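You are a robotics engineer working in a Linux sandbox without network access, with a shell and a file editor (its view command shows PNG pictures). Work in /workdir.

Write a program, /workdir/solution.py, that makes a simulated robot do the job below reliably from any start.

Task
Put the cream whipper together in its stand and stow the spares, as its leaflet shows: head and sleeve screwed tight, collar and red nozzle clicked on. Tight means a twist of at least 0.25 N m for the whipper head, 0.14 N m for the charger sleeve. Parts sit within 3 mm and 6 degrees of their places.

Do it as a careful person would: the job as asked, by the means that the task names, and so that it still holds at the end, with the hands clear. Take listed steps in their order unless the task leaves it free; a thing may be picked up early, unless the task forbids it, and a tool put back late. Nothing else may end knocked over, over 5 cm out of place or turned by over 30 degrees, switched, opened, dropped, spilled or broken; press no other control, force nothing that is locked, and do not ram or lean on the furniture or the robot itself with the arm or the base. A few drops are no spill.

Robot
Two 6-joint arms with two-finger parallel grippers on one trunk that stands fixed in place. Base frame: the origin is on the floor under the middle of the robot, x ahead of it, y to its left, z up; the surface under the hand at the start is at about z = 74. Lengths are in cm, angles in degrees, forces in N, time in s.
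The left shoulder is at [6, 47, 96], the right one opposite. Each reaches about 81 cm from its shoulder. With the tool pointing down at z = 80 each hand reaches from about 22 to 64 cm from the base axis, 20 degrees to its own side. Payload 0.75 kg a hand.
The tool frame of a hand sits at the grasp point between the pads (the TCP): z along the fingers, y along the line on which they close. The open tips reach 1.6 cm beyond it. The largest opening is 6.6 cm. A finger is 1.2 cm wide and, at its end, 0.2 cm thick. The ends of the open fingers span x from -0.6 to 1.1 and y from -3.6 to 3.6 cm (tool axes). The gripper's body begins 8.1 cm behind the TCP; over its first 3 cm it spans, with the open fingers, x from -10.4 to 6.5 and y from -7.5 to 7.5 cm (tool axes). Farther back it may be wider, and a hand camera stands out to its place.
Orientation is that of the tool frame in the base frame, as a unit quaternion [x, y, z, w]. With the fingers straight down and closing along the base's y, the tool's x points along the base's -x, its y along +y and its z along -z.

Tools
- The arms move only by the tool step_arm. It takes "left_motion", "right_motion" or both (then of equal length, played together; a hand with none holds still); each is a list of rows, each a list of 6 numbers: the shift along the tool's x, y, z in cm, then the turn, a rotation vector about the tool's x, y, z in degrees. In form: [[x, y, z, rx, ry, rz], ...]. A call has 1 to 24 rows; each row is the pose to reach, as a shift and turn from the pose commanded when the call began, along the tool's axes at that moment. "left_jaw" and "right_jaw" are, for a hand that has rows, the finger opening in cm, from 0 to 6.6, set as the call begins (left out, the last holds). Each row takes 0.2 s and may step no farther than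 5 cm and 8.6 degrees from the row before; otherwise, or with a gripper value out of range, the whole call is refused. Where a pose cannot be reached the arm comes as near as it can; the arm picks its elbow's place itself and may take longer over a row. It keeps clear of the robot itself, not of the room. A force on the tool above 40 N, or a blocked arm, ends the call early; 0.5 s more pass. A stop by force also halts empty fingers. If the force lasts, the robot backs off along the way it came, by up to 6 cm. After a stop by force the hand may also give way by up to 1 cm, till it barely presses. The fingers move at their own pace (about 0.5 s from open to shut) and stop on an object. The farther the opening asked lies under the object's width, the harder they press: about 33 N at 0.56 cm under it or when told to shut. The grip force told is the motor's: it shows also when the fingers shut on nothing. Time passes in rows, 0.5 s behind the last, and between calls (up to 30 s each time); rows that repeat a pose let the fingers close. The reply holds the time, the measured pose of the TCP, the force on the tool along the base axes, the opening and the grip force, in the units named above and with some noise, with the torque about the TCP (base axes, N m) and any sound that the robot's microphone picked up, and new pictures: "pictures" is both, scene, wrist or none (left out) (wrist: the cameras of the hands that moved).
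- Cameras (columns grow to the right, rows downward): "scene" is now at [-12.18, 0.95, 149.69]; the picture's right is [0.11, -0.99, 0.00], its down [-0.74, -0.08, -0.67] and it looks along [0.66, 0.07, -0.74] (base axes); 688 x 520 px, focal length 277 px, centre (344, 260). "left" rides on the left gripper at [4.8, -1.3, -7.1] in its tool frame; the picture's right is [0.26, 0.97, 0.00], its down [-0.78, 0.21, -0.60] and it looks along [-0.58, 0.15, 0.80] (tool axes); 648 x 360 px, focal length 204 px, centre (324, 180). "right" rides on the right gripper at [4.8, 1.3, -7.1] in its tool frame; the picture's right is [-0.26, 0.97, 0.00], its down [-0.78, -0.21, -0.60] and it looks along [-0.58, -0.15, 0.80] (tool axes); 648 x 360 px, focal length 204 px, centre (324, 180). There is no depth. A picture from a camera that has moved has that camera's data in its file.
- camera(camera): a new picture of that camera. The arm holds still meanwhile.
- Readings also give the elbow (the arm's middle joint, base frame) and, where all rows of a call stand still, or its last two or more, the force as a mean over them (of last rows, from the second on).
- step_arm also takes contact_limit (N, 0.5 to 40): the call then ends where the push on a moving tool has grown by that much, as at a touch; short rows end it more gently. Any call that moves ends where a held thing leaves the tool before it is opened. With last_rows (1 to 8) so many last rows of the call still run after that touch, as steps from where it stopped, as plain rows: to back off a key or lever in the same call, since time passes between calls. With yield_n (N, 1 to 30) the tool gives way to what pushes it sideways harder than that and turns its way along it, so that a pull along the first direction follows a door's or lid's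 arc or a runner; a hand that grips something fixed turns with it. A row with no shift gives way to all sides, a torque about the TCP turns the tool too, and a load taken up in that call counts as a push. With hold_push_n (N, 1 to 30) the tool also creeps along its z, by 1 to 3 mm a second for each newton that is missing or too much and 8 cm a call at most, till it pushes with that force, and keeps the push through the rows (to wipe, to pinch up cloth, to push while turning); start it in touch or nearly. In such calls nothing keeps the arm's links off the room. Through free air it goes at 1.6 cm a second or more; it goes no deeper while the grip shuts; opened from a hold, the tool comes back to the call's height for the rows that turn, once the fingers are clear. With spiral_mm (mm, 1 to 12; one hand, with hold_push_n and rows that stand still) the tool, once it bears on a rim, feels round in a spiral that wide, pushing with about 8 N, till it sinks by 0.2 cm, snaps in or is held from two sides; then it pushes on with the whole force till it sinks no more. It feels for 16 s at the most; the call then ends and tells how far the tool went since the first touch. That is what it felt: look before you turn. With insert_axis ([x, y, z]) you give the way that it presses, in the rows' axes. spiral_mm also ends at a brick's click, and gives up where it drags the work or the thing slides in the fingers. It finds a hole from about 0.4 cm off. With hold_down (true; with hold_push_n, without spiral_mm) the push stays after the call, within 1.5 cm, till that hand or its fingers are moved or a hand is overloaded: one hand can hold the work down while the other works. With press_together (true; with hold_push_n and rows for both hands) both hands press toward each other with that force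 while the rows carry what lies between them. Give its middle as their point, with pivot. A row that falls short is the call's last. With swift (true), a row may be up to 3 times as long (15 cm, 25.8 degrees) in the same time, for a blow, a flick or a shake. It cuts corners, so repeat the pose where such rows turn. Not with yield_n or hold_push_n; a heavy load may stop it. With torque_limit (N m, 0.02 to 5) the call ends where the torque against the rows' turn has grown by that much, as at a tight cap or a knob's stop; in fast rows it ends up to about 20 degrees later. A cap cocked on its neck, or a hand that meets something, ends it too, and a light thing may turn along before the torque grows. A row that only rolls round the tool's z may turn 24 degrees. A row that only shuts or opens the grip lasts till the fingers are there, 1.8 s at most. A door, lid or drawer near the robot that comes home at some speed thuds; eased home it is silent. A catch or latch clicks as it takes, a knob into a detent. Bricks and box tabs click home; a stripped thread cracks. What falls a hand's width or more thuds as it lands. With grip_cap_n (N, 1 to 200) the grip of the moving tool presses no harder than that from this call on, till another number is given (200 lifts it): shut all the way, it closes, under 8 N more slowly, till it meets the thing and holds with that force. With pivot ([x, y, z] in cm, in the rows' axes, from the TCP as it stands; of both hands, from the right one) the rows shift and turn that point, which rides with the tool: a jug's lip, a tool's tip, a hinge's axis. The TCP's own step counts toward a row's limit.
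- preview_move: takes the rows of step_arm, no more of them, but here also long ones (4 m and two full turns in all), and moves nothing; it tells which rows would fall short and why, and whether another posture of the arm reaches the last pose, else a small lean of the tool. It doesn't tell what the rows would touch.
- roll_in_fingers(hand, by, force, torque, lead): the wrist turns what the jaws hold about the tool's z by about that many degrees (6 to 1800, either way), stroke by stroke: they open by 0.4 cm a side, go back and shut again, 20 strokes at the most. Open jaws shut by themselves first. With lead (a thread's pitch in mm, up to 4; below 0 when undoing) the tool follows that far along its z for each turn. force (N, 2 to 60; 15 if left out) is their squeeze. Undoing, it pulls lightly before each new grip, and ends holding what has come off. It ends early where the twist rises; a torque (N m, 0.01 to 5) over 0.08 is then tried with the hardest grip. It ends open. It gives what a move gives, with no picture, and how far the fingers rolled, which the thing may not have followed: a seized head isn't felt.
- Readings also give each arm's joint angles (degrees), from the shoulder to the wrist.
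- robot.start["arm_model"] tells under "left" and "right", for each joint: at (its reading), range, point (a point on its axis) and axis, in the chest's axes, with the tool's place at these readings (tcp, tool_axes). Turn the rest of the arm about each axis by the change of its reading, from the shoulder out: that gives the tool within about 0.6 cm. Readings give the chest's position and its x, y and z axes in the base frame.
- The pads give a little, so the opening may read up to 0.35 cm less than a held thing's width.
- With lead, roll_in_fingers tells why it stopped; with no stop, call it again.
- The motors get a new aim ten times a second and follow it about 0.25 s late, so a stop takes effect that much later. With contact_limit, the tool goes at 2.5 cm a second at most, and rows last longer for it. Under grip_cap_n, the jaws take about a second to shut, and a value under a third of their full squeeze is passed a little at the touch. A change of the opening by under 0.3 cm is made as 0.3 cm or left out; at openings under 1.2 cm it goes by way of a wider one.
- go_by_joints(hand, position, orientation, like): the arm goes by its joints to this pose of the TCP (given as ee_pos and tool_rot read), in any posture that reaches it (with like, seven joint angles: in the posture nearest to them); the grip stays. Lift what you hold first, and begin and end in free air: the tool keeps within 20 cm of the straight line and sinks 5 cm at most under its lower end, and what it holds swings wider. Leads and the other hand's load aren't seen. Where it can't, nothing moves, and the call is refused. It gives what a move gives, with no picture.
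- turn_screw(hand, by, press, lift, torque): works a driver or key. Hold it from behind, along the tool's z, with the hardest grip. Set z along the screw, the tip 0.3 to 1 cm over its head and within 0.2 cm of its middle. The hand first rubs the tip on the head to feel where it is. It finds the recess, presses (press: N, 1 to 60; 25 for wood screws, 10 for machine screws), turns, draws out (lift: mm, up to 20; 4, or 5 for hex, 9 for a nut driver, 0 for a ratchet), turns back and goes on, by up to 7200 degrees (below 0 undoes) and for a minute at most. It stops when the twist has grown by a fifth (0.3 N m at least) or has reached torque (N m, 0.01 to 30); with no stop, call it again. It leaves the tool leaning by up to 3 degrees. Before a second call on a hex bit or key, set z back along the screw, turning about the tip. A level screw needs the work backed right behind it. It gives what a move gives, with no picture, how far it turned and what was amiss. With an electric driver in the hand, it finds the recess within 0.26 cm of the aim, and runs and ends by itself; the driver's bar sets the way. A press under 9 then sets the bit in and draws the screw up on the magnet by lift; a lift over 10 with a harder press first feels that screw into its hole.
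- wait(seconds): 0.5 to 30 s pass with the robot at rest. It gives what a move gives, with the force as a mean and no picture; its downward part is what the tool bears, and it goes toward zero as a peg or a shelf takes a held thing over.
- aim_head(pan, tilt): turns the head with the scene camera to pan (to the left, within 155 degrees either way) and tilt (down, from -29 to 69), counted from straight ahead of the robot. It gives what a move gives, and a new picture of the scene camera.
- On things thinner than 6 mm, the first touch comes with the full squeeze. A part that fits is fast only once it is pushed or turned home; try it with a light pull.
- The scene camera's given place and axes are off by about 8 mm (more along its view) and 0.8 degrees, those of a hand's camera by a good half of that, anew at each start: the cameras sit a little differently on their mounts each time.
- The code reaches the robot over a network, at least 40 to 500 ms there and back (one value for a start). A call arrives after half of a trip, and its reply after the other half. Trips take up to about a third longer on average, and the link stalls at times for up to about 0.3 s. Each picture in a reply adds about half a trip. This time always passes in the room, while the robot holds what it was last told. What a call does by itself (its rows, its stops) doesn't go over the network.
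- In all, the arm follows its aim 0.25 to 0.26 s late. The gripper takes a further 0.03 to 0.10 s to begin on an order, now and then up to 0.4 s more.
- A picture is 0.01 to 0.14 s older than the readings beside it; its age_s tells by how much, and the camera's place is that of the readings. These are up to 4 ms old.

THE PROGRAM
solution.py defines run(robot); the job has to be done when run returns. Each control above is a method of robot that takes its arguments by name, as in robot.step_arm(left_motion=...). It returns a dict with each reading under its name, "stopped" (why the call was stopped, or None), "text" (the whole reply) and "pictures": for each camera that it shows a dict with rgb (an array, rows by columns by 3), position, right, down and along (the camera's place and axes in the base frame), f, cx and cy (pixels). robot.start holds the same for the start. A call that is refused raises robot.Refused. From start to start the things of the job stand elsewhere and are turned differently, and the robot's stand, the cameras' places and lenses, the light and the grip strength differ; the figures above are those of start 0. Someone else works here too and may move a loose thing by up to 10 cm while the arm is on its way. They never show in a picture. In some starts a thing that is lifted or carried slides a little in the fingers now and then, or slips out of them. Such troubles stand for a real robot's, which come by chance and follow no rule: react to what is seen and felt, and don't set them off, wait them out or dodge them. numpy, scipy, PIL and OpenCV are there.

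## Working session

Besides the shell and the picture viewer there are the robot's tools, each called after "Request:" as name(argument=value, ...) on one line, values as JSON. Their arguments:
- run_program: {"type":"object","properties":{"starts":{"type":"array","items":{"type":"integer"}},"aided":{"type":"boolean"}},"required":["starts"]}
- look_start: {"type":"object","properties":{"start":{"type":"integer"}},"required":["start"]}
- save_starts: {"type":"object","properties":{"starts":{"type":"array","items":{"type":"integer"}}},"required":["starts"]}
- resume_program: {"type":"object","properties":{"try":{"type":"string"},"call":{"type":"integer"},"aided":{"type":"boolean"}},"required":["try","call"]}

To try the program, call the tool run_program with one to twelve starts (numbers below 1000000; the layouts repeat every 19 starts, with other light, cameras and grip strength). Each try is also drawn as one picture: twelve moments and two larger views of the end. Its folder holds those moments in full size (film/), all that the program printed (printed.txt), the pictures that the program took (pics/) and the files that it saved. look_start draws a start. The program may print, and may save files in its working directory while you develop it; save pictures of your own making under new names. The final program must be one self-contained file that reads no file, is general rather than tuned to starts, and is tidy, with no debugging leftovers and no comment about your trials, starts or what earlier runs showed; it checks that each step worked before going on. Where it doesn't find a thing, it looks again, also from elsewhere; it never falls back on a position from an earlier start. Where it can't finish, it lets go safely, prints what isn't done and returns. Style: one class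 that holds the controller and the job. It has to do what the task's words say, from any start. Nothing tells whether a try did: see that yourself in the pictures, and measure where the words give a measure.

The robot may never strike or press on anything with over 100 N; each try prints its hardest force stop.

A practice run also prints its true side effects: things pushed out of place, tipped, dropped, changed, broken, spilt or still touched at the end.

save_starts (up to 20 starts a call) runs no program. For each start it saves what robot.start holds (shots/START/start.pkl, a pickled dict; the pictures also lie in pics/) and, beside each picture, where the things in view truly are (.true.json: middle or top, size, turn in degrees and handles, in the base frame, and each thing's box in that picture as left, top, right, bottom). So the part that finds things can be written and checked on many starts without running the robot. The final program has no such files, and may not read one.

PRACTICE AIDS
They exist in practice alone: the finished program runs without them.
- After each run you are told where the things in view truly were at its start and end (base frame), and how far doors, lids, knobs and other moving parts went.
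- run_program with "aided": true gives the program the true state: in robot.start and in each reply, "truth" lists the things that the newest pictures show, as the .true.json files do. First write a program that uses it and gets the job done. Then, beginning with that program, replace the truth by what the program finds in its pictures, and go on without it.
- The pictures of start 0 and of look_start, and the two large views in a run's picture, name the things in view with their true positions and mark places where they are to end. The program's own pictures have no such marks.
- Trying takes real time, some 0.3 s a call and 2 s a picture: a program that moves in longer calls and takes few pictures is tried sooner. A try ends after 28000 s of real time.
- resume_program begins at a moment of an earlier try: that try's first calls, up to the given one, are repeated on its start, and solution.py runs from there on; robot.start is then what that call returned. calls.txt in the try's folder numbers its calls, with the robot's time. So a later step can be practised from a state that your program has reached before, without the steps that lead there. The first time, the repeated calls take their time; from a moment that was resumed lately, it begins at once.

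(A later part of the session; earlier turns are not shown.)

```bash
cd /workdir && ls dev dev/src && wc -l dev/src/* && cat dev/build.sh dev/ed.py && cat solution.py
```

```text
dev:
__pycache__
ba0.py
base0.py
build.sh
cal
cal_1.pkl
calall.py
choose_survey.py
close_1.pkl
close_1b.pkl
close_1c.pkl
dbg.py
det.py
dims.py
ed.py
finger.py
fit0.py
kin0.py
lab.py
layouts.py
lib0.py
model2.py
model3.py
mont.py
plot.py
prof.py
replay.py
sagfit.py
sagfit2.py
sn.py
src
state_a.pkl
state_b.pkl
state_c0.pkl
state_c1.pkl
state_c2.pkl
state_c3.pkl
state_d0.pkl
state_d1.pkl
state_d2.pkl
state_d3.pkl
state_d4.pkl
state_d5.pkl
state_d6.pkl
state_e.pkl
state_f.pkl
state_g.pkl
state_h.pkl
state_i.pkl
sv
sv.py
truecal.py
util.py
whip.py

dev/src:
00_head.py
05_geom.py
07_shapes.py
08_parts.py
09_kinds.py
10_arm.py
20_plan.py
30_calib.py
40_vision.py
45_find.py
50_hands.py
   59 dev/src/00_head.py
   85 dev/src/05_geom.py
   45 dev/src/07_shapes.py
   29 dev/src/08_parts.py
   48 dev/src/09_kinds.py
  201 dev/src/10_arm.py
  117 dev/src/20_plan.py
  186 dev/src/30_calib.py
  121 dev/src/40_vision.py
  312 dev/src/45_find.py
  325 dev/src/50_hands.py
 1528 total
#!/bin/sh
cd /workdir/dev; cat src/*.py > whip.py
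import glob,subprocess
def sub(old,new,count=1):
    hits=[f for f in glob.glob('/workdir/dev/src/*.py') if old in open(f).read()]
    assert len(hits)==1,(len(hits),old)
    s=open(hits[0]).read();assert count==0 or s.count(old)==count,(s.count(old),old)
    open(hits[0],'w').write(s.replace(old,new));subprocess.run('/workdir/dev/build.sh')
def method(name,new):
    import re
    pat=re.compile(r'(    @staticmethod\n)?    def '+name+r'\(.*?(?=\n    (?:def |@|# ---)|\n\ndef |\Z)',re.S)
    hits=[f for f in glob.glob('/workdir/dev/src/*.py') if re.search(r'^    def '+name+r'\(',open(f).read(),re.M)]
    assert len(hits)==1,(hits,name)
    s=open(hits[0]).read();m=[m for m in pat.finditer(s) if s[m.start()-1]=='\n'][0]
    open(hits[0],'w').write(s[:m.start()]+new.strip('\n')+'\n'+s[m.end():] if new else s[:m.start()-1]+s[m.end():]);subprocess.run('/workdir/dev/build.sh')
import sys;sys.path.insert(0,'/workdir/dev')
from lab import *
def run(robot):
    w=Whipper(Logged(robot));w.things+=[slab(20,90,-90,60,90.5),slab(63,90,-90,60,101)]
    w.call('aim_head',pan=5,tilt=52)
    V=w.survey();th={}
    for n,k,r in load(os.path.basename(os.getcwd())):
        if 'truth' in r:
            for t in r['truth']['things'] if isinstance(r['truth'],dict) else r['truth']: th[(t['name'],tuple(t['centre']))]=t
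    pickle.dump((w.arms,V,list(th.values())),open('/workdir/dev/sv/%d.pkl'%number(),'wb'));os.remove('log.pkl')
```

```bash
cd /workdir/dev && cat src/00_head* src/05_geom* src/07_shapes*
```

```text
"""Puts a cream whipper together in its stand and stows the spares, with two soft arms.

Lengths are in cm, angles in degrees, forces in N.  A pose is a pair (position, rotation matrix).
A part's own frame has its origin in the middle of its foot and its z along its axis.
"""
from itertools import product
from types import SimpleNamespace as Record

import cv2
import numpy as np
from scipy.spatial.transform import Rotation

X, Y, Z = np.eye(3)
DOWN = np.diag([-1.0, 1.0, -1.0])
NUDGES = np.vstack([np.zeros(6), np.eye(6)])
TABLE = 74.0
FAINT = 0.012
TINT_AXES = np.float32([[1 / 3, 1, 0], [1 / 3, -1, -1], [1 / 3, 0, 1]])

# ---------------------------------------------------------------- the robot
UPPER_ARM = np.array([5.955, 0.0, 30.0])
FOREARM = 30.0
HAND = 19.975
JOINT_LOW = np.array([-100, -95, 20, -168, 12, -170.0])
JOINT_HIGH = np.array([125, 66, 165, 168, 121, 170.0])
ERROR_SPREAD = [1.5, 0.4, 0.4, 4, 4, 4, 0.02, 0.02, 0.02, 0.12, 0.12, 0.12, 0.4, 0.4, 0.3, 0.25, 0.25, 0.01]
STIFFNESS = np.array([43, 265, 227, 78, 37, 10.4])
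JOINT_SCATTER = np.array([0.06, 0.03, 0.07, 0, 0, 0.03])
DEAD_BAND = np.array([0.29, 0.66, 0.36, 0.13, 0.09, 0.37])
MOUNTS = {"left": ([4.842, -1.303, -7.035], [-31.19, -24.02, 72.40]),
          "right": ([4.825, 1.377, -7.204], [-25.72, -33.39, 100.83])}
# Straight pieces of a finger's outline: both ends (y counts from the jaw), the bright side, samples.
FINGER_EDGES = [([-0.238, 0.024, 1.2], [-2.415, 0.630, -4.8], 1, 14),
                ([0.7, -0.005, 1.487], [0.1, -0.005, 1.487], 1, 4),
                ([1.7, 2.085, -2.8], [0.892, 0.326, 1.2], 1, 12),
                ([1.0, 0.717, -5.662], [1.5, 0.717, -5.662], -1, 5),
                ([1.737, 0.666, -5.15], [1.116, 0.600, -4.5], -1, 5)]
# Convex pieces of a finger by their corners: z, distance from the jaw, half width.
FINGER_PIECES = [[(1.49, 0, 0.49), (1.49, 0.2, 0.49), (-5, 0.65, 2.84), (-4.4, 2.8, 1.68)],
                 [(z, out, half) for z, half in ((-4.1, 1.6), (-4.9, 2.4), (-5.5, 2.65), (-6.4, 2.3))
                  for out in (0.6, 3.2)] + [(-8.1, 0.8, 1.7), (-8.1, 3.4, 1.7)]]
WIDE = 6.6
PAD_X = 0.33
# Balls that cover the gripper's body in the tool frame: x, y, z, radius.
BODY_BALLS = ([(x, y, -9.5, 1.7) for x in (-1.7, 2.3) for y in (-6.3, -3.8, -1.3, 1.3, 3.8, 6.3)]
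              + [(5.1, y, -7.6, 1.7) for y in (-1.3, 1.3)]
              + [(x, y, z, 2.3) for x, z in ((-7.2, -11.6), (-9.7, -11.2), (-4.8, -14)) for y in (-1, 1)]
              + [(0, 0, z, 3.4) for z in (-12.5, -16, -20)])
PARKED = np.array([0.0, -35, 115, 0, 90, 0])
SURVEY = {"left": [[-14, -4, 116, 26, 76, -98], [2, -24, 132, 6, 74, -82], [14, -2, 114, -34, 48, -138],
                   [48, -20, 134, -46, 50, -68], [60, -16, 130, -44, 70, -42], [70, 44, 46, -42, 88, -116],
                   [50, 48, 34, 18, 102, 52], [72, -6, 118, -22, 60, 88], [-10, -8, 116, 40, 42, 126]],
          "right": [[-6, -38, 154, 58, 20, 120], [-4, 4, 110, 28, 38, 140], [-4, 16, 96, 58, 62, 58],
                    [30, 32, 62, 44, 82, 58], [80, 34, 64, -44, 80, 104], [62, -26, 134, -34, 72, -22],
                    [34, -14, 134, -36, 20, -128], [64, 44, 38, -24, 90, -114], [38, 16, 88, -38, 74, -138],
                    [20, 28, 68, 8, 90, -70], [22, -20, 124, -24, 54, -68]]}
# A grip's tilts against a part's axis, and its spins about that axis.
TILTS = np.arange(-150, 151, 10.0)
SPINS = np.arange(0, 360, 10.0)


def turn(vector):
    """The rotation matrix of a rotation vector, or of many."""
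    return Rotation.from_rotvec(np.array(vector, float), degrees=True).as_matrix()


def turn_of(matrix):
    """The rotation vector of a rotation matrix, or of many."""
    return Rotation.from_matrix(matrix).as_rotvec(degrees=True)


def about(axis, angle):
    """Rotation matrices about one unit axis by any array of angles."""
    angle = np.radians(angle)[..., None, None]
    cross = np.array([[0, -axis[2], axis[1]], [axis[2], 0, -axis[0]], [-axis[1], axis[0], 0]])
    return np.eye(3) + np.sin(angle) * cross + (1 - np.cos(angle)) * (cross @ cross)


def norm(vectors):
    return np.sqrt(np.sum(np.square(vectors), axis=-1))


def unit(vectors):
    return vectors / np.maximum(norm(vectors), 1e-9)[..., None]


def angle_between(a, b):
    return np.degrees(np.arccos(np.clip(np.sum(unit(a) * unit(b), axis=-1), -1, 1)))


def heading(vector):
    return np.degrees(np.arctan2(vector[..., 1], vector[..., 0]))


def swing(a, b):
    """The least rotation that takes direction a to direction b."""
    axis = np.cross(a, b)
    if norm(axis) < 1e-6:
        axis = np.cross(a, X if abs(a[0]) < 0.8 else Y)
    return turn(unit(axis) * angle_between(a, b))


def compose(a, b):
    """Pose b, given in the frame of pose a, in the frame that a is given in."""
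    return a[0] + (a[1] @ np.asarray(b[0], float)[..., None])[..., 0], a[1] @ b[1]


def inverse(pose):
    back = np.swapaxes(pose[1], -1, -2)
    return -(back @ pose[0][..., None])[..., 0], back


def disc(radius, step):
    """Level shifts on a grid, up to a radius."""
    ticks = np.arange(-int(radius / step), int(radius / step) + 1) * step
    shifts = np.array(list(product(ticks, ticks, [0.0])))
    return shifts[norm(shifts) <= radius]


def project(view, points):
    """Pixels of points in a picture; what lies behind the camera lands far outside."""
    local = (points - view.pose[0]) @ view.pose[1]
    return local[..., :2] / np.maximum(local[..., 2:], 1e-3) * view.f + view.centre


def rays(view, pixels):
    flat = (pixels - view.centre) / view.f
    return unit(np.concatenate([flat, np.ones_like(flat[..., :1])], -1) @ view.pose[1].T)


def sample(image, pixels):
    """An image's values between its pixels, for any array of places."""
    flat = np.clip(pixels.reshape(-1, 2), -9, 9999).astype(np.float32)
    padded = np.concatenate([flat, np.zeros((256 - len(flat) % 256, 2), np.float32)])
    values = cv2.remap(image, padded.reshape(-1, 256, 2), None, cv2.INTER_LINEAR,
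                       borderMode=cv2.BORDER_REPLICATE)
    return values.reshape(len(padded), -1)[:len(flat)].reshape(pixels.shape[:-1] + image.shape[2:])


def peak(curves, index):
    """The place of each curve's peak near the given index, finer than its samples."""
    index = np.clip(index, 1, curves.shape[1] - 2)
    before, at, after = (curves[np.arange(len(curves)), index + k] for k in (-1, 0, 1))
    return index + np.clip(0.5 * (before - after) / np.minimum(before - 2 * at + after, -1e-9), -1, 1)


def lathe(*outline, bore=0.0, mouths="", at=(0, 0)):
    """A turned piece: its outline by (z, radius) from the foot up, and the ends at which a bore opens."""
    z, r = np.array([(outline[0][0], 0), *outline, (outline[-1][0], 0)], float).T
    return Record(z=z, r=r, bore=bore, mouths=mouths, at=np.array([*at, 0.0]),
                  top=np.array([*at, z[-1]]), bound=np.hypot(r.max(), np.ptp(z) / 2))


def shape_of(*pieces, plate=None, extra=(), weight=0.0):
    """A shape of turned pieces, maybe on a plate (half length, half width, height), with its edges worked out.

    rims are points on fixed edges: place, tangent, and the normals of both faces.  flanks are
    rings (axis point, radius, outward and upward part of the normal) that an outline may touch."""
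    rims, flanks, solids = [], [], list(extra)
    for piece in pieces:
        z, r = piece.z, piece.r
        normals = unit(np.column_stack([np.diff(z), -np.diff(r)]))
        rings = [(z[k], r[k], normals[k - 1], normals[k]) for k in range(1, len(z) - 1)]
        rings += [(z[end], piece.bore, normals[end], (-1, 0))
                  for end, mouth in ((0, "foot"), (-1, "top")) if mouth in piece.mouths]
        spacing = 0.1 + 0.07 * piece.bound
        for height, radius, *faces in rings:
            for out in about(Z, np.linspace(0, 360, int(6.3 * radius / spacing) + 4, endpoint=False)) @ X:
                rims.append([piece.at + radius * out + height * Z, np.cross(Z, out),
                             *(face[0] * out + face[1] * Z for face in faces)])
        for k in np.flatnonzero(np.diff(z) > 0):
            count = int((z[k + 1] - z[k]) / spacing + 0.7)
            flanks += [(*piece.at[:2], z[k] + share * (z[k + 1] - z[k]), r[k] + share * (r[k + 1] - r[k]), *normals[k])
                       for share in (np.arange(count) + 0.5) / count]
            solids.append((*piece.at[:2], z[k], z[k + 1], 0, 0, max(r[k:k + 2])))
    if plate:
        solids.append((0, 0, 0, plate[2], *plate[:2], 0))
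        for out, height in product((X, Y, -X, -Y), (0, plate[2])):
            along = np.cross(Z, out)
            rims += [[(out + share * along) * plate + height * Z, along, out, Z if height else -Z]
                     for share in np.linspace(-0.9, 0.9, int(3 * abs(along @ plate)))]
    ring = about(Z, np.arange(15, 360, 30)) @ X
    corners = np.vstack([[x, y, z] + np.sign(ring) * [half_x, half_y, 0] + radius * ring
                         for x, y, *levels, half_x, half_y, radius in solids for z in levels])
    knobs = [solid for solid in solids if solid[0] or solid[1]]
    height, span = corners[:, 2].max(), norm(corners[:, :2]).max()
    return Record(pieces=pieces, plate=plate, rims=np.array(rims), flanks=np.reshape(flanks, (-1, 6)), solids=solids,
                  corners=corners, height=height, span=span, bound=np.hypot(span, height / 2), weight=weight,
                  knobs=knobs)
```

```bash
cd /workdir/dev && cat src/08_parts* src/09_kinds*
```

```text
ATTITUDES = np.array([swing(Z, unit(lean + Z)) @ about(Z, roll) @ DOWN
                      for lean in disc(1.3, 0.3) for roll in np.arange(0, 360, 20)])

# ---------------------------------------------------------------- the things
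CUP = lathe((1.4, 3.45), (3.4, 3.45), bore=3.17, mouths="top", at=(-6.5, 0))
TUBES = [lathe((1.4, 1.27), (4.6, 1.27), bore=1.05, mouths="top", at=(x, 2.6)) for x in (1.07, 5.07, 9.07)]
PEGS = [lathe((1.4, 0.39), (2.25, 0.39), at=(x, -2.6)) for x in (2.55, 7.57)]
INLET = lathe((2.4, 1.2), (5.2, 1.2), bore=1.0, mouths="top", at=(1.47, 0))
OUTLET = lathe((2.4, 0.69), (3.4, 0.69), bore=0.39, mouths="top", at=(-1.75, 0))
STAND = shape_of(CUP, *TUBES, *PEGS, plate=(11.2, 5.2, 1.35))
FLASK = shape_of(lathe((0, 2.7), (0.12, 2.92), (0.35, 3), (9.1, 3), (9.8, 2.52), (11.5, 2.52), bore=2.23, mouths="top"),
                 weight=3.0)
SEAL = shape_of(lathe((0, 2.0), (0.8, 2.1), (0.8, 2.5), (1.1, 2.5), bore=1.68, mouths="top foot"))
HEAD = shape_of(lathe((0, 3), (2.4, 3)), INLET, OUTLET, extra=[(0, 3.7, 0, 2.8, 0, 0.75, 0.4)])
PIN = shape_of(lathe((0, 0.25), (0.88, 0.25), (0.88, 0.6), (1.7, 0.6)))
COLLAR = shape_of(lathe((0, 1.05), (2.03, 1.05), (2.03, 0.45), (2.65, 0.45), (2.8, 0.33), bore=0.8, mouths="foot"))
NOZZLE = shape_of(lathe((0, 0.84), (1.15, 0.84), (2.2, 0.5), (2.57, 0.5), bore=0.6, mouths="foot"))
CHARGER = shape_of(lathe((0, 0.43), (0.7, 0.43), (1.6, 0.9), (5.8, 0.9), (6.3, 0.56), (6.5, 0.15)))
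SLEEVE = shape_of(lathe((0, 1.55), (5.78, 1.55), (6, 1.3), bore=1.32, mouths="foot"))
BLOCK = shape_of(*[lathe((1, 1.38), (4, 1.38), bore=1.08, mouths="top", at=(x, 0)) for x in (-8, -4, 0, 4)],
                 lathe((1, 0.7), (2, 0.7), at=(8.45, 0)), plate=(11, 2.5, 1))
BOTTLE = shape_of(lathe((0, 2.4), (10, 2.4), (12.8, 1.2), (15, 1.2), (15, 1.45), (16, 1.45), bore=0.8, mouths="top"))
JIGGER = shape_of(lathe((0, 1.75), (3.4, 0.8), (7.5, 2.05), bore=1.9, mouths="top"))
LEAFLET = shape_of(plate=(15.2, 21, 0.1), extra=[(-0.3 * deep, 0, -deep - 4, 0, 15.2 - 0.9 * deep, 21, 0)
                                                 for deep in (0, 4, 8, 12)])
UNSEEN = shape_of(extra=[(55, -15, 0, 16.5, 35, 75, 0), (76.5, -15, 0, 27, 13.5, 75, 0)])
DECK = shape_of(extra=[(0, 0, 3, 10.2, 18.3, 62, 0), (6, 47, 10, 20, 0, 0, 9), (6, -47, 10, 20, 0, 0, 9)])

# Each kind's shape, its tint against the table (brightness, red, blue), how well its edges usually match,
# how many there are, and the tilts at which it can rest.
KINDS = {name: Record(shape=shape, tint=np.array(tint), score=score, count=count, rests=rests)
         for name, shape, tint, score, count, rests in [
    ("block", BLOCK, (-0.2, 0.25, -0.5), 0.42, 1, [0]),
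    ("stand", STAND, (-1.25, 0.04, -0.06), 0.4, 1, [0]),
    ("brown bottle", BOTTLE, (-1.45, 0.3, -0.35), 0.45, 1, [0]),
    ("yellow bottle", BOTTLE, (-0.95, 0.2, -1.1), 0.35, 1, [0]),
    ("blue bottle", BOTTLE, (-1.15, 0, 0.3), 0.35, 1, [0]),
    ("jigger", JIGGER, (-1, 0.2, -1.1), 0.5, 1, [0]),
    ("flask", FLASK, (-0.4, 0, 0), 0.58, 1, [0]),
    ("head", HEAD, (-1, 0, 0), 0.55, 1, [0]),
    ("seal", SEAL, (-0.3, 0.55, -0.5), 0.7, 1, [0, 180]),
    ("red nozzle", NOZZLE, (-0.8, 1.05, -0.2), 0.5, 1, [105, 0]),
    ("blue nozzle", NOZZLE, (-1, -0.4, 0.5), 0.55, 1, [0, 105]),
    ("clear bottle", BOTTLE, (-0.4, 0, -0.05), 0.32, 1, [0]),
    ("sleeve", SLEEVE, (0.1, 0, 0), 0.55, 1, [90, 0, 180]),
    ("charger", CHARGER, (-0.5, 0, 0), 0.55, 4, [0, 90]),
    ("pin", PIN, (-0.7, 0.25, -0.8), 0.4, 1, [0, 90, 180]),
    ("collar", COLLAR, (-0.3, 0, 0), 0.35, 1, [90, 0]),
    ("white nozzle", NOZZLE, (-0.2, 0, 0), 0.38, 1, [0, 105])]}
# Where each part is pinched (height on the part, depth along the fingers, offset), its width there, and the squeeze.
GRIPS = {name: Record(pinch=pinch, width=width, force=force) for name, pinch, width, force in [
    ("flask", (10.8, 1.0, 0), 5.04, 200), ("seal", (0.95, 1.1, 2.09), 0.82, 15), ("head", (1.3, 0.9, 0), 6.0, 200),
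    ("pin", (1.3, 1.15, 0), 1.2, 200), ("collar", (1.2, 1.05, 0), 2.1, 200), ("charger", (5.0, 0.8, 0), 1.8, 200),
    ("sleeve", (4.7, 0.85, 0), 3.1, 200),
    *[(colour + " nozzle", (0.85, 1.15, 0), 1.68, 200) for colour in ("red", "white", "blue")]]}
# The leaflet's steps.  seat is the place of the part's foot on its host.  Above the seat, the part hangs free at
# clear, may bear on a rim at rim, and is surely in below caught.  slack is its play to the sides.
STEPS = [Record(**{"clear": rim, "click": False, "press": None, "thread": None, **more},
                number=number, kind=kind, host=host, seat=np.array(seat), rim=rim, caught=caught, slack=slack)
         for number, (kind, host, seat, rim, caught, slack, more) in enumerate([
    ("flask", "stand", CUP.at + 1.4 * Z, 2.0, 1.2, 0.2, {}),
    ("seal", "flask", 10.7 * Z, 0.8, 0.62, 0.2, {"press": (1.1, 4.0)}),
    ("head", "flask", 10.2 * Z, 1.6, 1.1, 0.16, {"thread": Record(pitch=0.233, twist=0.25, press=27, lift=2.5)}),
    ("pin", "head", OUTLET.top - 0.88 * Z, 0.88, 0.55, 0.13, {}),
    ("collar", "head", OUTLET.at + 2.6 * Z, 0.82, 0.5, 0.11, {"clear": 1.65, "click": True, "press": (2.03, 1.3)}),
    ("red nozzle", "head", OUTLET.at + 4.65 * Z, 0.8, 0.5, 0.15, {"click": True, "press": (2.5, 0.5)}),
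    ("charger", "head", INLET.at + 2.4 * Z, 1.6, 0.7, 0.3, {"clear": 2.8}),
    ("sleeve", "head", INLET.top - 1.4 * Z, 1.4, 0.95, 0.11,
     {"clear": 5.1, "thread": Record(pitch=0.15, twist=0.14, press=20, lift=0)}),
    ("white nozzle", "stand", PEGS[0].at + 1.4 * Z, 0.85, 0.45, 0.18, {}),
    ("blue nozzle", "stand", PEGS[1].at + 1.4 * Z, 0.85, 0.45, 0.18, {}),
    *[("charger", "stand", tube.at + 1.4 * Z, 2.0, 0.9, 0.3, {"clear": 3.2}) for tube in TUBES]])]
# The table as a map, at a height at which every part has some body.
CELL = 0.2
GROUND = np.stack(np.meshgrid(np.arange(20, 78, CELL), np.arange(-58, 56, CELL), TABLE + 0.9), -1)[:, :, 0]
```

```bash
cd /workdir/dev && cat src/10_arm* src/20_plan*
```

```text
class Whipper:
    """The controller of both arms and the job that they do."""

    def __init__(self, robot):
        self.robot = robot
        self.reply = robot.start
        self.arms = []
        for name, side in (("left", -1), ("right", 1)):
            arm = Record(name=name, side=side, shoulder=np.array([6.0, -47.0 * side, 96.0]),
                         errors=np.zeros(18), mount=np.zeros(6), push=np.zeros(6), point=np.zeros(3),
                         jaw=WIDE, held=None, grip=None)
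            self.read(arm)
            arm.aim = self.forward(arm, arm.q + self.lead(arm, arm.q))
            self.arms.append(arm)
        self.things = [Record(kind="deck", shape=DECK, pose=(TABLE * Z, np.eye(3)), host=None)]
        self.unknown = []
        self.snaps = 0
        self.last_seen = {}
        self.mounted = {}
        self.chance = np.random.default_rng(0)

    # ------------------------------------------------------------ kinematics
    @staticmethod
    def chain(arm, q):
        """Elbow, wrist, tool position and tool rotation, seen from the shoulder, for joint angles (..., 6)."""
        q = np.moveaxis(np.asarray(q, float), -1, 0)
        waist = about(Z, arm.side * q[0])
        elbow = waist @ about(Y, q[1]) @ UPPER_ARM
        forearm = waist @ about(Y, q[1] + q[2])
        wrist = elbow + FOREARM * forearm[..., 2]
        tool = forearm @ about(Z, arm.side * q[3]) @ about(Y, q[4]) @ about(Z, arm.side * q[5])
        return elbow, wrist, wrist + HAND * tool[..., 2], tool

    def forward(self, arm, q):
        """Where the robot takes its tool to be at these joint readings."""
        place, rotation = self.chain(arm, q)[2:]
        return arm.shoulder + place, rotation

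    @staticmethod
    def footing(arm, errors):
        """Where an arm truly stands.  Its errors are those of six joints, the camera's mount and the footing."""
        return arm.shoulder + errors[..., 12:15], turn(errors[..., 15:])

    def tool(self, arm, q=None, errors=None):
        """Where the tool truly is at these joint readings."""
        errors = arm.errors if errors is None else errors
        return compose(self.footing(arm, errors), self.chain(arm, (arm.q if q is None else q) + errors[..., :6])[2:])

    def joints_for(self, arm, pose):
        """The joint readings that truly put the tool at a pose, or at many."""
        pose = compose(inverse(self.footing(arm, arm.errors)), pose)
        wrist = pose[0] - HAND * pose[1][..., 2]
        upper = norm(UPPER_ARM)
        span = np.clip(norm(wrist), 1.0, upper + FOREARM - 1e-6)
        slope = np.degrees(np.arctan2(norm(wrist[..., :2]), wrist[..., 2]))
        first = slope - np.degrees(np.arccos((upper ** 2 + span ** 2 - FOREARM ** 2) / (2 * upper * span)))
        second = slope + np.degrees(np.arccos((FOREARM ** 2 + span ** 2 - upper ** 2) / (2 * FOREARM * span)))
        first = first - angle_between(UPPER_ARM, Z)
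        rest = np.swapaxes(about(Z, heading(wrist)) @ about(Y, second), -1, -2) @ pose[1]
        return np.stack([arm.side * heading(wrist), first, second - first, arm.side * heading(rest[..., 2]),
                         angle_between(rest[..., 2], Z), arm.side * heading(rest[..., 2, :] * [-1, 1, 1])],
                        -1) - arm.errors[:6]

    @staticmethod
    def leeway(q):
        """How far joint angles lie inside the range in which the arm works well."""
        return np.minimum(q - JOINT_LOW, JOINT_HIGH - q).min(-1)

    # ------------------------------------------------------------ moving
    def read(self, arm):
        """Takes the joint angles from the last reply, sharpened by the finer reading of the tool's pose."""
        q = np.delete(np.array(self.reply[arm.name + "_joint angles"], float), 2)
        place, rotation = self.forward(arm, q + 0.1 * NUDGES)
        told = Rotation.from_quat(self.reply[arm.name + "_tool_rot"]).as_matrix()
        miss = np.hstack([5 * (place - self.reply[arm.name + "_ee_pos"]), 0.5 * turn_of(rotation @ told.T)])
        slope = (miss[1:] - miss[0]) / 0.1
        arm.q = q - np.linalg.solve(slope @ slope.T + np.eye(6), slope @ miss[0])
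        arm.opening = self.reply[arm.name + "_opening"]

    def call(self, control, **arguments):
        reply = getattr(self.robot, control)(**arguments)
        if "left_ee_pos" in reply:
            self.reply = reply
            for arm in self.arms:
                self.read(arm)
        self.snaps += any("heard" in line and "snap" in line for line in reply["text"].split("\n"))
        return reply

    def lead(self, arm, q, push=np.zeros(6)):
        """How far the soft joints have to be aimed ahead to bear their weight and to push.

        push is a force and a torque (N m) along the base axes, at the arm's point of work."""
        elbow, wrist, place, rotation = self.chain(arm, (q + arm.errors[:6])[..., None, :] + 0.01 * NUDGES)
        push = np.asarray(push)[..., None, :]
        work = (0.06 * elbow[..., 2] + 0.08 * wrist[..., 2] + 0.4 * rotation[..., 2, 2]
                + 0.01 * ((place + rotation @ arm.point) * push[..., :3]).sum(-1))
        if arm.held:
            work += 0.01 * arm.held.shape.weight * place[..., 2]
        turned = 0.5 * np.cross(rotation[..., :1, :, :], rotation, axis=-2).sum(-1)
        work += (turned * push[..., 3:]).sum(-1)
        return np.degrees(np.degrees(work[..., 1:] - work[..., :1]) / 0.01 / STIFFNESS)

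    def play(self, arm, aims, **options):
        """Sends tool poses as rows, with more between where a step is too long.  Tells whether all ran as asked."""
        poses = [arm.aim]
        for pose in zip(*aims):
            shift, rotation = pose[0] - poses[-1][0], turn_of(pose[1] @ poses[-1][1].T)
            count = int(max(norm(shift) / 4.9, norm(rotation) / 8.4)) + 1
            poses += [(pose[0] - share * shift, turn(-share * rotation) @ pose[1])
                      for share in np.arange(count)[::-1] / count]
        for first in range(1, len(poses), 24):
            chunk = poses[first:first + 24]
            rows = [[*shift, *turn_of(rotation)] for shift, rotation in (compose(inverse(arm.aim), each) for each in chunk)]
            reply = self.call("step_arm", **{arm.name + "_motion": np.array(rows).tolist()}, **options)
            arm.aim = chunk[-1]
            if reply["stopped"] or "short by" in reply["text"]:
                arm.aim, arm.push = self.forward(arm, arm.q + self.lead(arm, arm.q)), np.zeros(6)
            if arm.held and ("left the tool" in reply["text"] or arm.opening < GRIPS[arm.held.kind].width - 0.6):
                thing, arm.held = arm.held, None
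                self.forget(thing, self.tool(arm)[0])
                raise RuntimeError(f"the {thing.kind} slipped out of the fingers")
            if arm.aim is not chunk[-1]:
                return False
        return True

    def follow(self, arm, path, push=None, **options):
        """Drives the joint readings along a path, leading each joint by its friction's dead band.

        With a push the arm is in touch, and the push grows to that on the way.  Without one it ends in
        free air, where what remains of the error tells what the motors truly aim at.  They take up a new
        aim only after a clear step, so the last rows step within the shoulder's dead band."""
        path = np.atleast_2d(path)
        pushes = np.linspace(arm.push, np.zeros(6) if push is None else push, len(path) + 1)[1:]
        lean = np.clip(np.diff(np.vstack([arm.q, path]), axis=0) / 0.01, -1, 1)
        aims = path + lean * DEAD_BAND + self.lead(arm, path, pushes)
        if push is None:
            rest = aims[-1] - lean[-1] * DEAD_BAND * [1, 1, 1, 0, 0, 1]
            aims = np.vstack([aims, aims[-1], rest + np.outer([0.35, -0.1], NUDGES[2]) * np.copysign(1, lean[-1, 1])])
        arm.push = pushes[-1]
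        ran = self.play(arm, self.forward(arm, aims), **options)
        if ran and push is None:
            miss = np.clip(path[-1] - arm.q, -3, 3)
            arm.aim = self.forward(arm, aims[-1] - miss * np.clip(np.abs(miss), 0.35, 0.6))
        return ran

    def pace(self, arm, path, speed):
        """Rows along a dense joint path: gentle at both ends, and no longer than speed (cm a row) between."""
        place, rotation = self.forward(arm, path)
        turned = norm(turn_of(np.swapaxes(rotation[:-1], 1, 2) @ rotation[1:]))
        effort = np.max([norm(np.diff(place, axis=0)) / speed, turned / min(6.8, 4 * speed),
                         np.abs(np.diff(path, axis=0)).max(1) / 10], axis=0)
        clock = np.concatenate([[0], np.cumsum(effort + 1e-9)])
        count = int(np.ceil(clock[-1] + min(1.5, clock[-1])))
        steps = np.minimum(1, np.minimum(0.6 * np.arange(1, count + 1), 0.3 * np.arange(count, 0, -1) + 0.05))
        ticks = np.cumsum(steps) / steps.sum() * clock[-1]
        return np.stack([np.interp(ticks, clock, angles) for angles in path.T], 1)

    def line(self, arm, start, end, count=12):
        """Joint readings along the straight way between two tool poses."""
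        share = np.linspace(0, 1, count)[:, None]
        return self.joints_for(arm, (start[0] + share * (end[0] - start[0]),
                                     turn(share * turn_of(end[1] @ start[1].T)) @ start[1]))

    def slide(self, arm, pose, speed=1.0, push=None, **options):
        """Moves the tool straight to a pose."""
        path = self.line(arm, self.tool(arm), pose)
        if self.leeway(path[1:]).min() < min(-8, self.leeway(path[0])) or np.abs(np.diff(path, axis=0)).max() > 90:
            raise RuntimeError(f"the {arm.name} arm can't make a straight move")
        goal = self.sparing(arm, path[-1])
        path = np.where(goal == arm.q, goal, path + np.linspace(0, goal - path[-1], len(path)))
        return self.follow(arm, self.pace(arm, path, speed), push, **options)

    def sparing(self, arm, goal):
        """A posture that brings the point of work to the same place, but spares sticky joints small moves."""
        place, rotation = self.tool(arm, goal + 0.01 * NUDGES)
        place = place + rotation @ arm.point
        slope = np.hstack([(place[1:] - place[0]) * [1, 1, 0.5], 0.07 * turn_of(rotation[1:] @ rotation[0].T)]) / 0.01
        choices = []
        for still in product((False, True), (False, True), (False, True), [False], [False], (False, True)):
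            still = np.array(still)
            q = np.where(still, arm.q, goal)
            q[~still] -= np.linalg.lstsq(slope[~still].T, (q - goal) @ slope, rcond=0.01)[0]
            choices.append((np.sum(((q - goal) @ slope) ** 2) + np.sum(JOINT_SCATTER[~still] ** 2), q))
        return min(choices, key=lambda choice: choice[0])[1]

    def settle(self, arm, pose, within=0.05, tries=5):
        """Nudges the tool in free air until it rests at a pose; its height counts less."""
        for tried in range(tries):
            place, rotation = self.tool(arm)
            miss = place - pose[0] + (rotation - pose[1]) @ arm.point
            if norm(miss * [1, 1, 0.4]) < within * (1 + tried / 3) and norm(turn_of(rotation @ pose[1].T)) < 1.5:
                break
            self.slide(arm, pose)

    def set_jaw(self, arm, opening, force=200, rows=2):
        """Opens or shuts the fingers while the arm holds still."""
        arm.jaw = float(np.clip(opening, 0, WIDE))
        still = np.tile(arm.aim[0], (rows, 1)), np.tile(arm.aim[1], (rows, 1, 1))
        self.play(arm, still, grip_cap_n=force, **{arm.name + "_jaw": arm.jaw})

    # ------------------------------------------------------------ keeping clear
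    @staticmethod
    def hand_balls(opening):
        """Balls over the fingers and the gripper's body, in the tool frame."""
        balls = []
        for depth in (0, 0.5, 1.1, 1.8, 2.6, 3.5, 4.5, 5.5, 6.6, 8.0):
            wedge = min(depth, 6.8)
            for out, half in ((0.1 * wedge, 0.5 + 0.34 * wedge), (0.2 + 0.44 * wedge, 0.5 + 0.24 * wedge)):
                across = (-half, 0, half) if depth < 3 else np.linspace(-half, half, 4)
                balls += [(0.33 + x, side * (opening / 2 + out), 1.52 - depth, 0.03 * depth)
                          for x in across for side in (-1, 1)]
        return np.array(balls + BODY_BALLS)

    def load_balls(self, thing, grip):
        """Balls over a held thing, in the tool frame."""
        shape = thing.shape
        heights = np.linspace(0, shape.height, 2 + int(shape.height / 1.5))
        rim = about(Z, np.arange(0, 360, 45)) @ X * shape.span
        points = (rim[:, None] + np.outer(heights, Z)).reshape(-1, 3)
        return np.column_stack([grip[0] + points @ grip[1].T, np.zeros(len(points))])

    def arm_balls(self, arm, q, on_tool):
        """Centres (postures, balls, 3) and radii of the balls over a whole arm."""
        elbow, wrist, place, rotation = self.chain(arm, np.atleast_2d(q) + arm.errors[:6])
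        foot = self.footing(arm, arm.errors)
        share = np.linspace(0, 0.88, 7)[:, None]
        centres = np.concatenate([place[:, None] + on_tool[:, :3] @ np.swapaxes(rotation, 1, 2),
                                  elbow[:, None] + share * (wrist - elbow)[:, None]], 1)
        return foot[0] + centres @ foot[1].T, np.concatenate([on_tool[:, 3], np.full(len(share), 3.8)])

    @staticmethod
    def distance_to(thing, points, knobs_only=False):
        """How far points lie outside the solids of a thing, or just those beside its axis."""
        local = (points - thing.pose[0]) @ thing.pose[1]
        least = np.full(points.shape[:-1], 99.0)
        for x, y, low, high, half_x, half_y, radius in thing.shape.knobs if knobs_only else thing.shape.solids:
            over_x, over_y = np.abs(local[..., 0] - x) - half_x, np.abs(local[..., 1] - y) - half_y
            aside = (np.hypot(np.maximum(over_x, 0), np.maximum(over_y, 0))
                     + np.minimum(np.maximum(over_x, over_y), 0) - radius)
            above = np.maximum(low - local[..., 2], local[..., 2] - high)
            least = np.minimum(least, np.hypot(np.maximum(aside, 0), np.maximum(above, 0))
                               + np.minimum(np.maximum(aside, above), 0))
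        return least

    def clearance(self, arm, q, opening=None, work=None):
        """The least gap (up to 5 cm) between an arm with its load and all else, for each posture.

        With a part to work on, that part doesn't count, the fingertips may come close to the table, and
        gaps count for less the farther they are from the fingers."""
        on_tool = self.hand_balls(arm.opening if opening is None else opening)
        if arm.held and not work:
            on_tool = np.vstack([on_tool, self.load_balls(arm.held, arm.grip)])
        centres, radii = self.arm_balls(arm, q, on_tool)
        gaps = np.minimum((centres[..., 2] - TABLE - radii) * np.where(bool(work) & (radii < 0.1), 8, 1), 5.0)
        for thing in self.things + self.unknown:
            near = norm(centres - self.middle(thing)) < thing.shape.bound + radii + 5
            if near.any() and thing is not arm.held:
                gaps[near] = np.minimum(gaps[near], self.distance_to(thing, centres[near], thing is work)
                                        - np.broadcast_to(radii, near.shape)[near])
        partner = self.partner(arm)
        theirs, their_radii = self.arm_balls(partner, partner.q, np.array([(0, 0, -2, 6), (-2, 0, -11, 11)]))
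        for centre, radius in zip(theirs[0], their_radii):
            near = norm(centres[:, 0] - centre) < 40
            gaps[near] = np.minimum(gaps[near], norm(centres[near] - centre) - radii - radius)
        return (gaps / (1 + 0.7 * np.minimum(radii, 2.2)) if work else gaps).min(1)

    def partner(self, arm):
        return self.arms[arm.side < 0]

    @staticmethod
    def middle(thing):
        return thing.pose[0] + thing.pose[1][:, 2] * thing.shape.height / 2

    def route(self, arm, goal, margin=2.5):
        """A joint path to a posture that keeps a margin, or near its ends at least the room it has there."""
        ends = np.array([arm.q, goal])
        room = self.clearance(arm, ends) - 0.25

        def leg(a, b):
            path = np.linspace(a, b, 2 + int((np.abs(b - a) / [1.5, 1.5, 2, 4, 4, 8]).max()))
            away = (np.abs(path[:, None] - ends) * [1, 1, 1, 0.3, 0.3, 0.1]).max(2)
            needed = np.minimum(margin, (room + 0.12 * away).min(1))
            for stride in (5, 1):
                if (self.clearance(arm, path[::stride]) < needed[::stride]).any():
                    return None
            return path

        def raised(q, rise, back):
            return np.clip(q + [0, -back, back - rise, 0, rise, 0], JOINT_LOW + 1, JOINT_HIGH - 1)

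        detours = [[]] + [[raised(ends.mean(0), rise, rise / 2)] for rise in (8, 16, 26)]
        detours += [[raised(arm.q, rise, back), raised(goal, rise, back)]
                    for rise, back in ((8, 8), (16, 14), (26, 24), (20, 40), (40, 40))]
        detours += [[raised(q, *self.chance.uniform([0, -5], 45)) + self.chance.normal(size=6) * [8, 0, 0, 0, 0, 0]
                     for q in ends] for _ in range(60)]
        for stops in detours:
            stops, legs = [arm.q, *stops, goal], []
            while len(legs) < len(stops) - 1 and (not legs or legs[-1] is not None):
                legs.append(leg(stops[len(legs)], stops[len(legs) + 1]))
            if legs[-1] is not None:
                return np.vstack(legs)
        raise RuntimeError(f"no free way for the {arm.name} arm")

    def travel(self, arm, goal):
        """Takes an arm through free air to a posture, with the other arm out of the way."""
        if goal is not PARKED:
            self.park(self.partner(arm))
        for speed in (3.5, 2.0, 1.2):
            if self.follow(arm, self.pace(arm, self.route(arm, np.array(goal, float)), speed)):
                if np.abs(arm.q - goal).max() < 4:
                    return
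        raise RuntimeError(f"the {arm.name} arm is held up on its way")

    def park(self, arm):
        if np.abs(arm.q - PARKED).max() > 5:
            self.travel(arm, PARKED)
```

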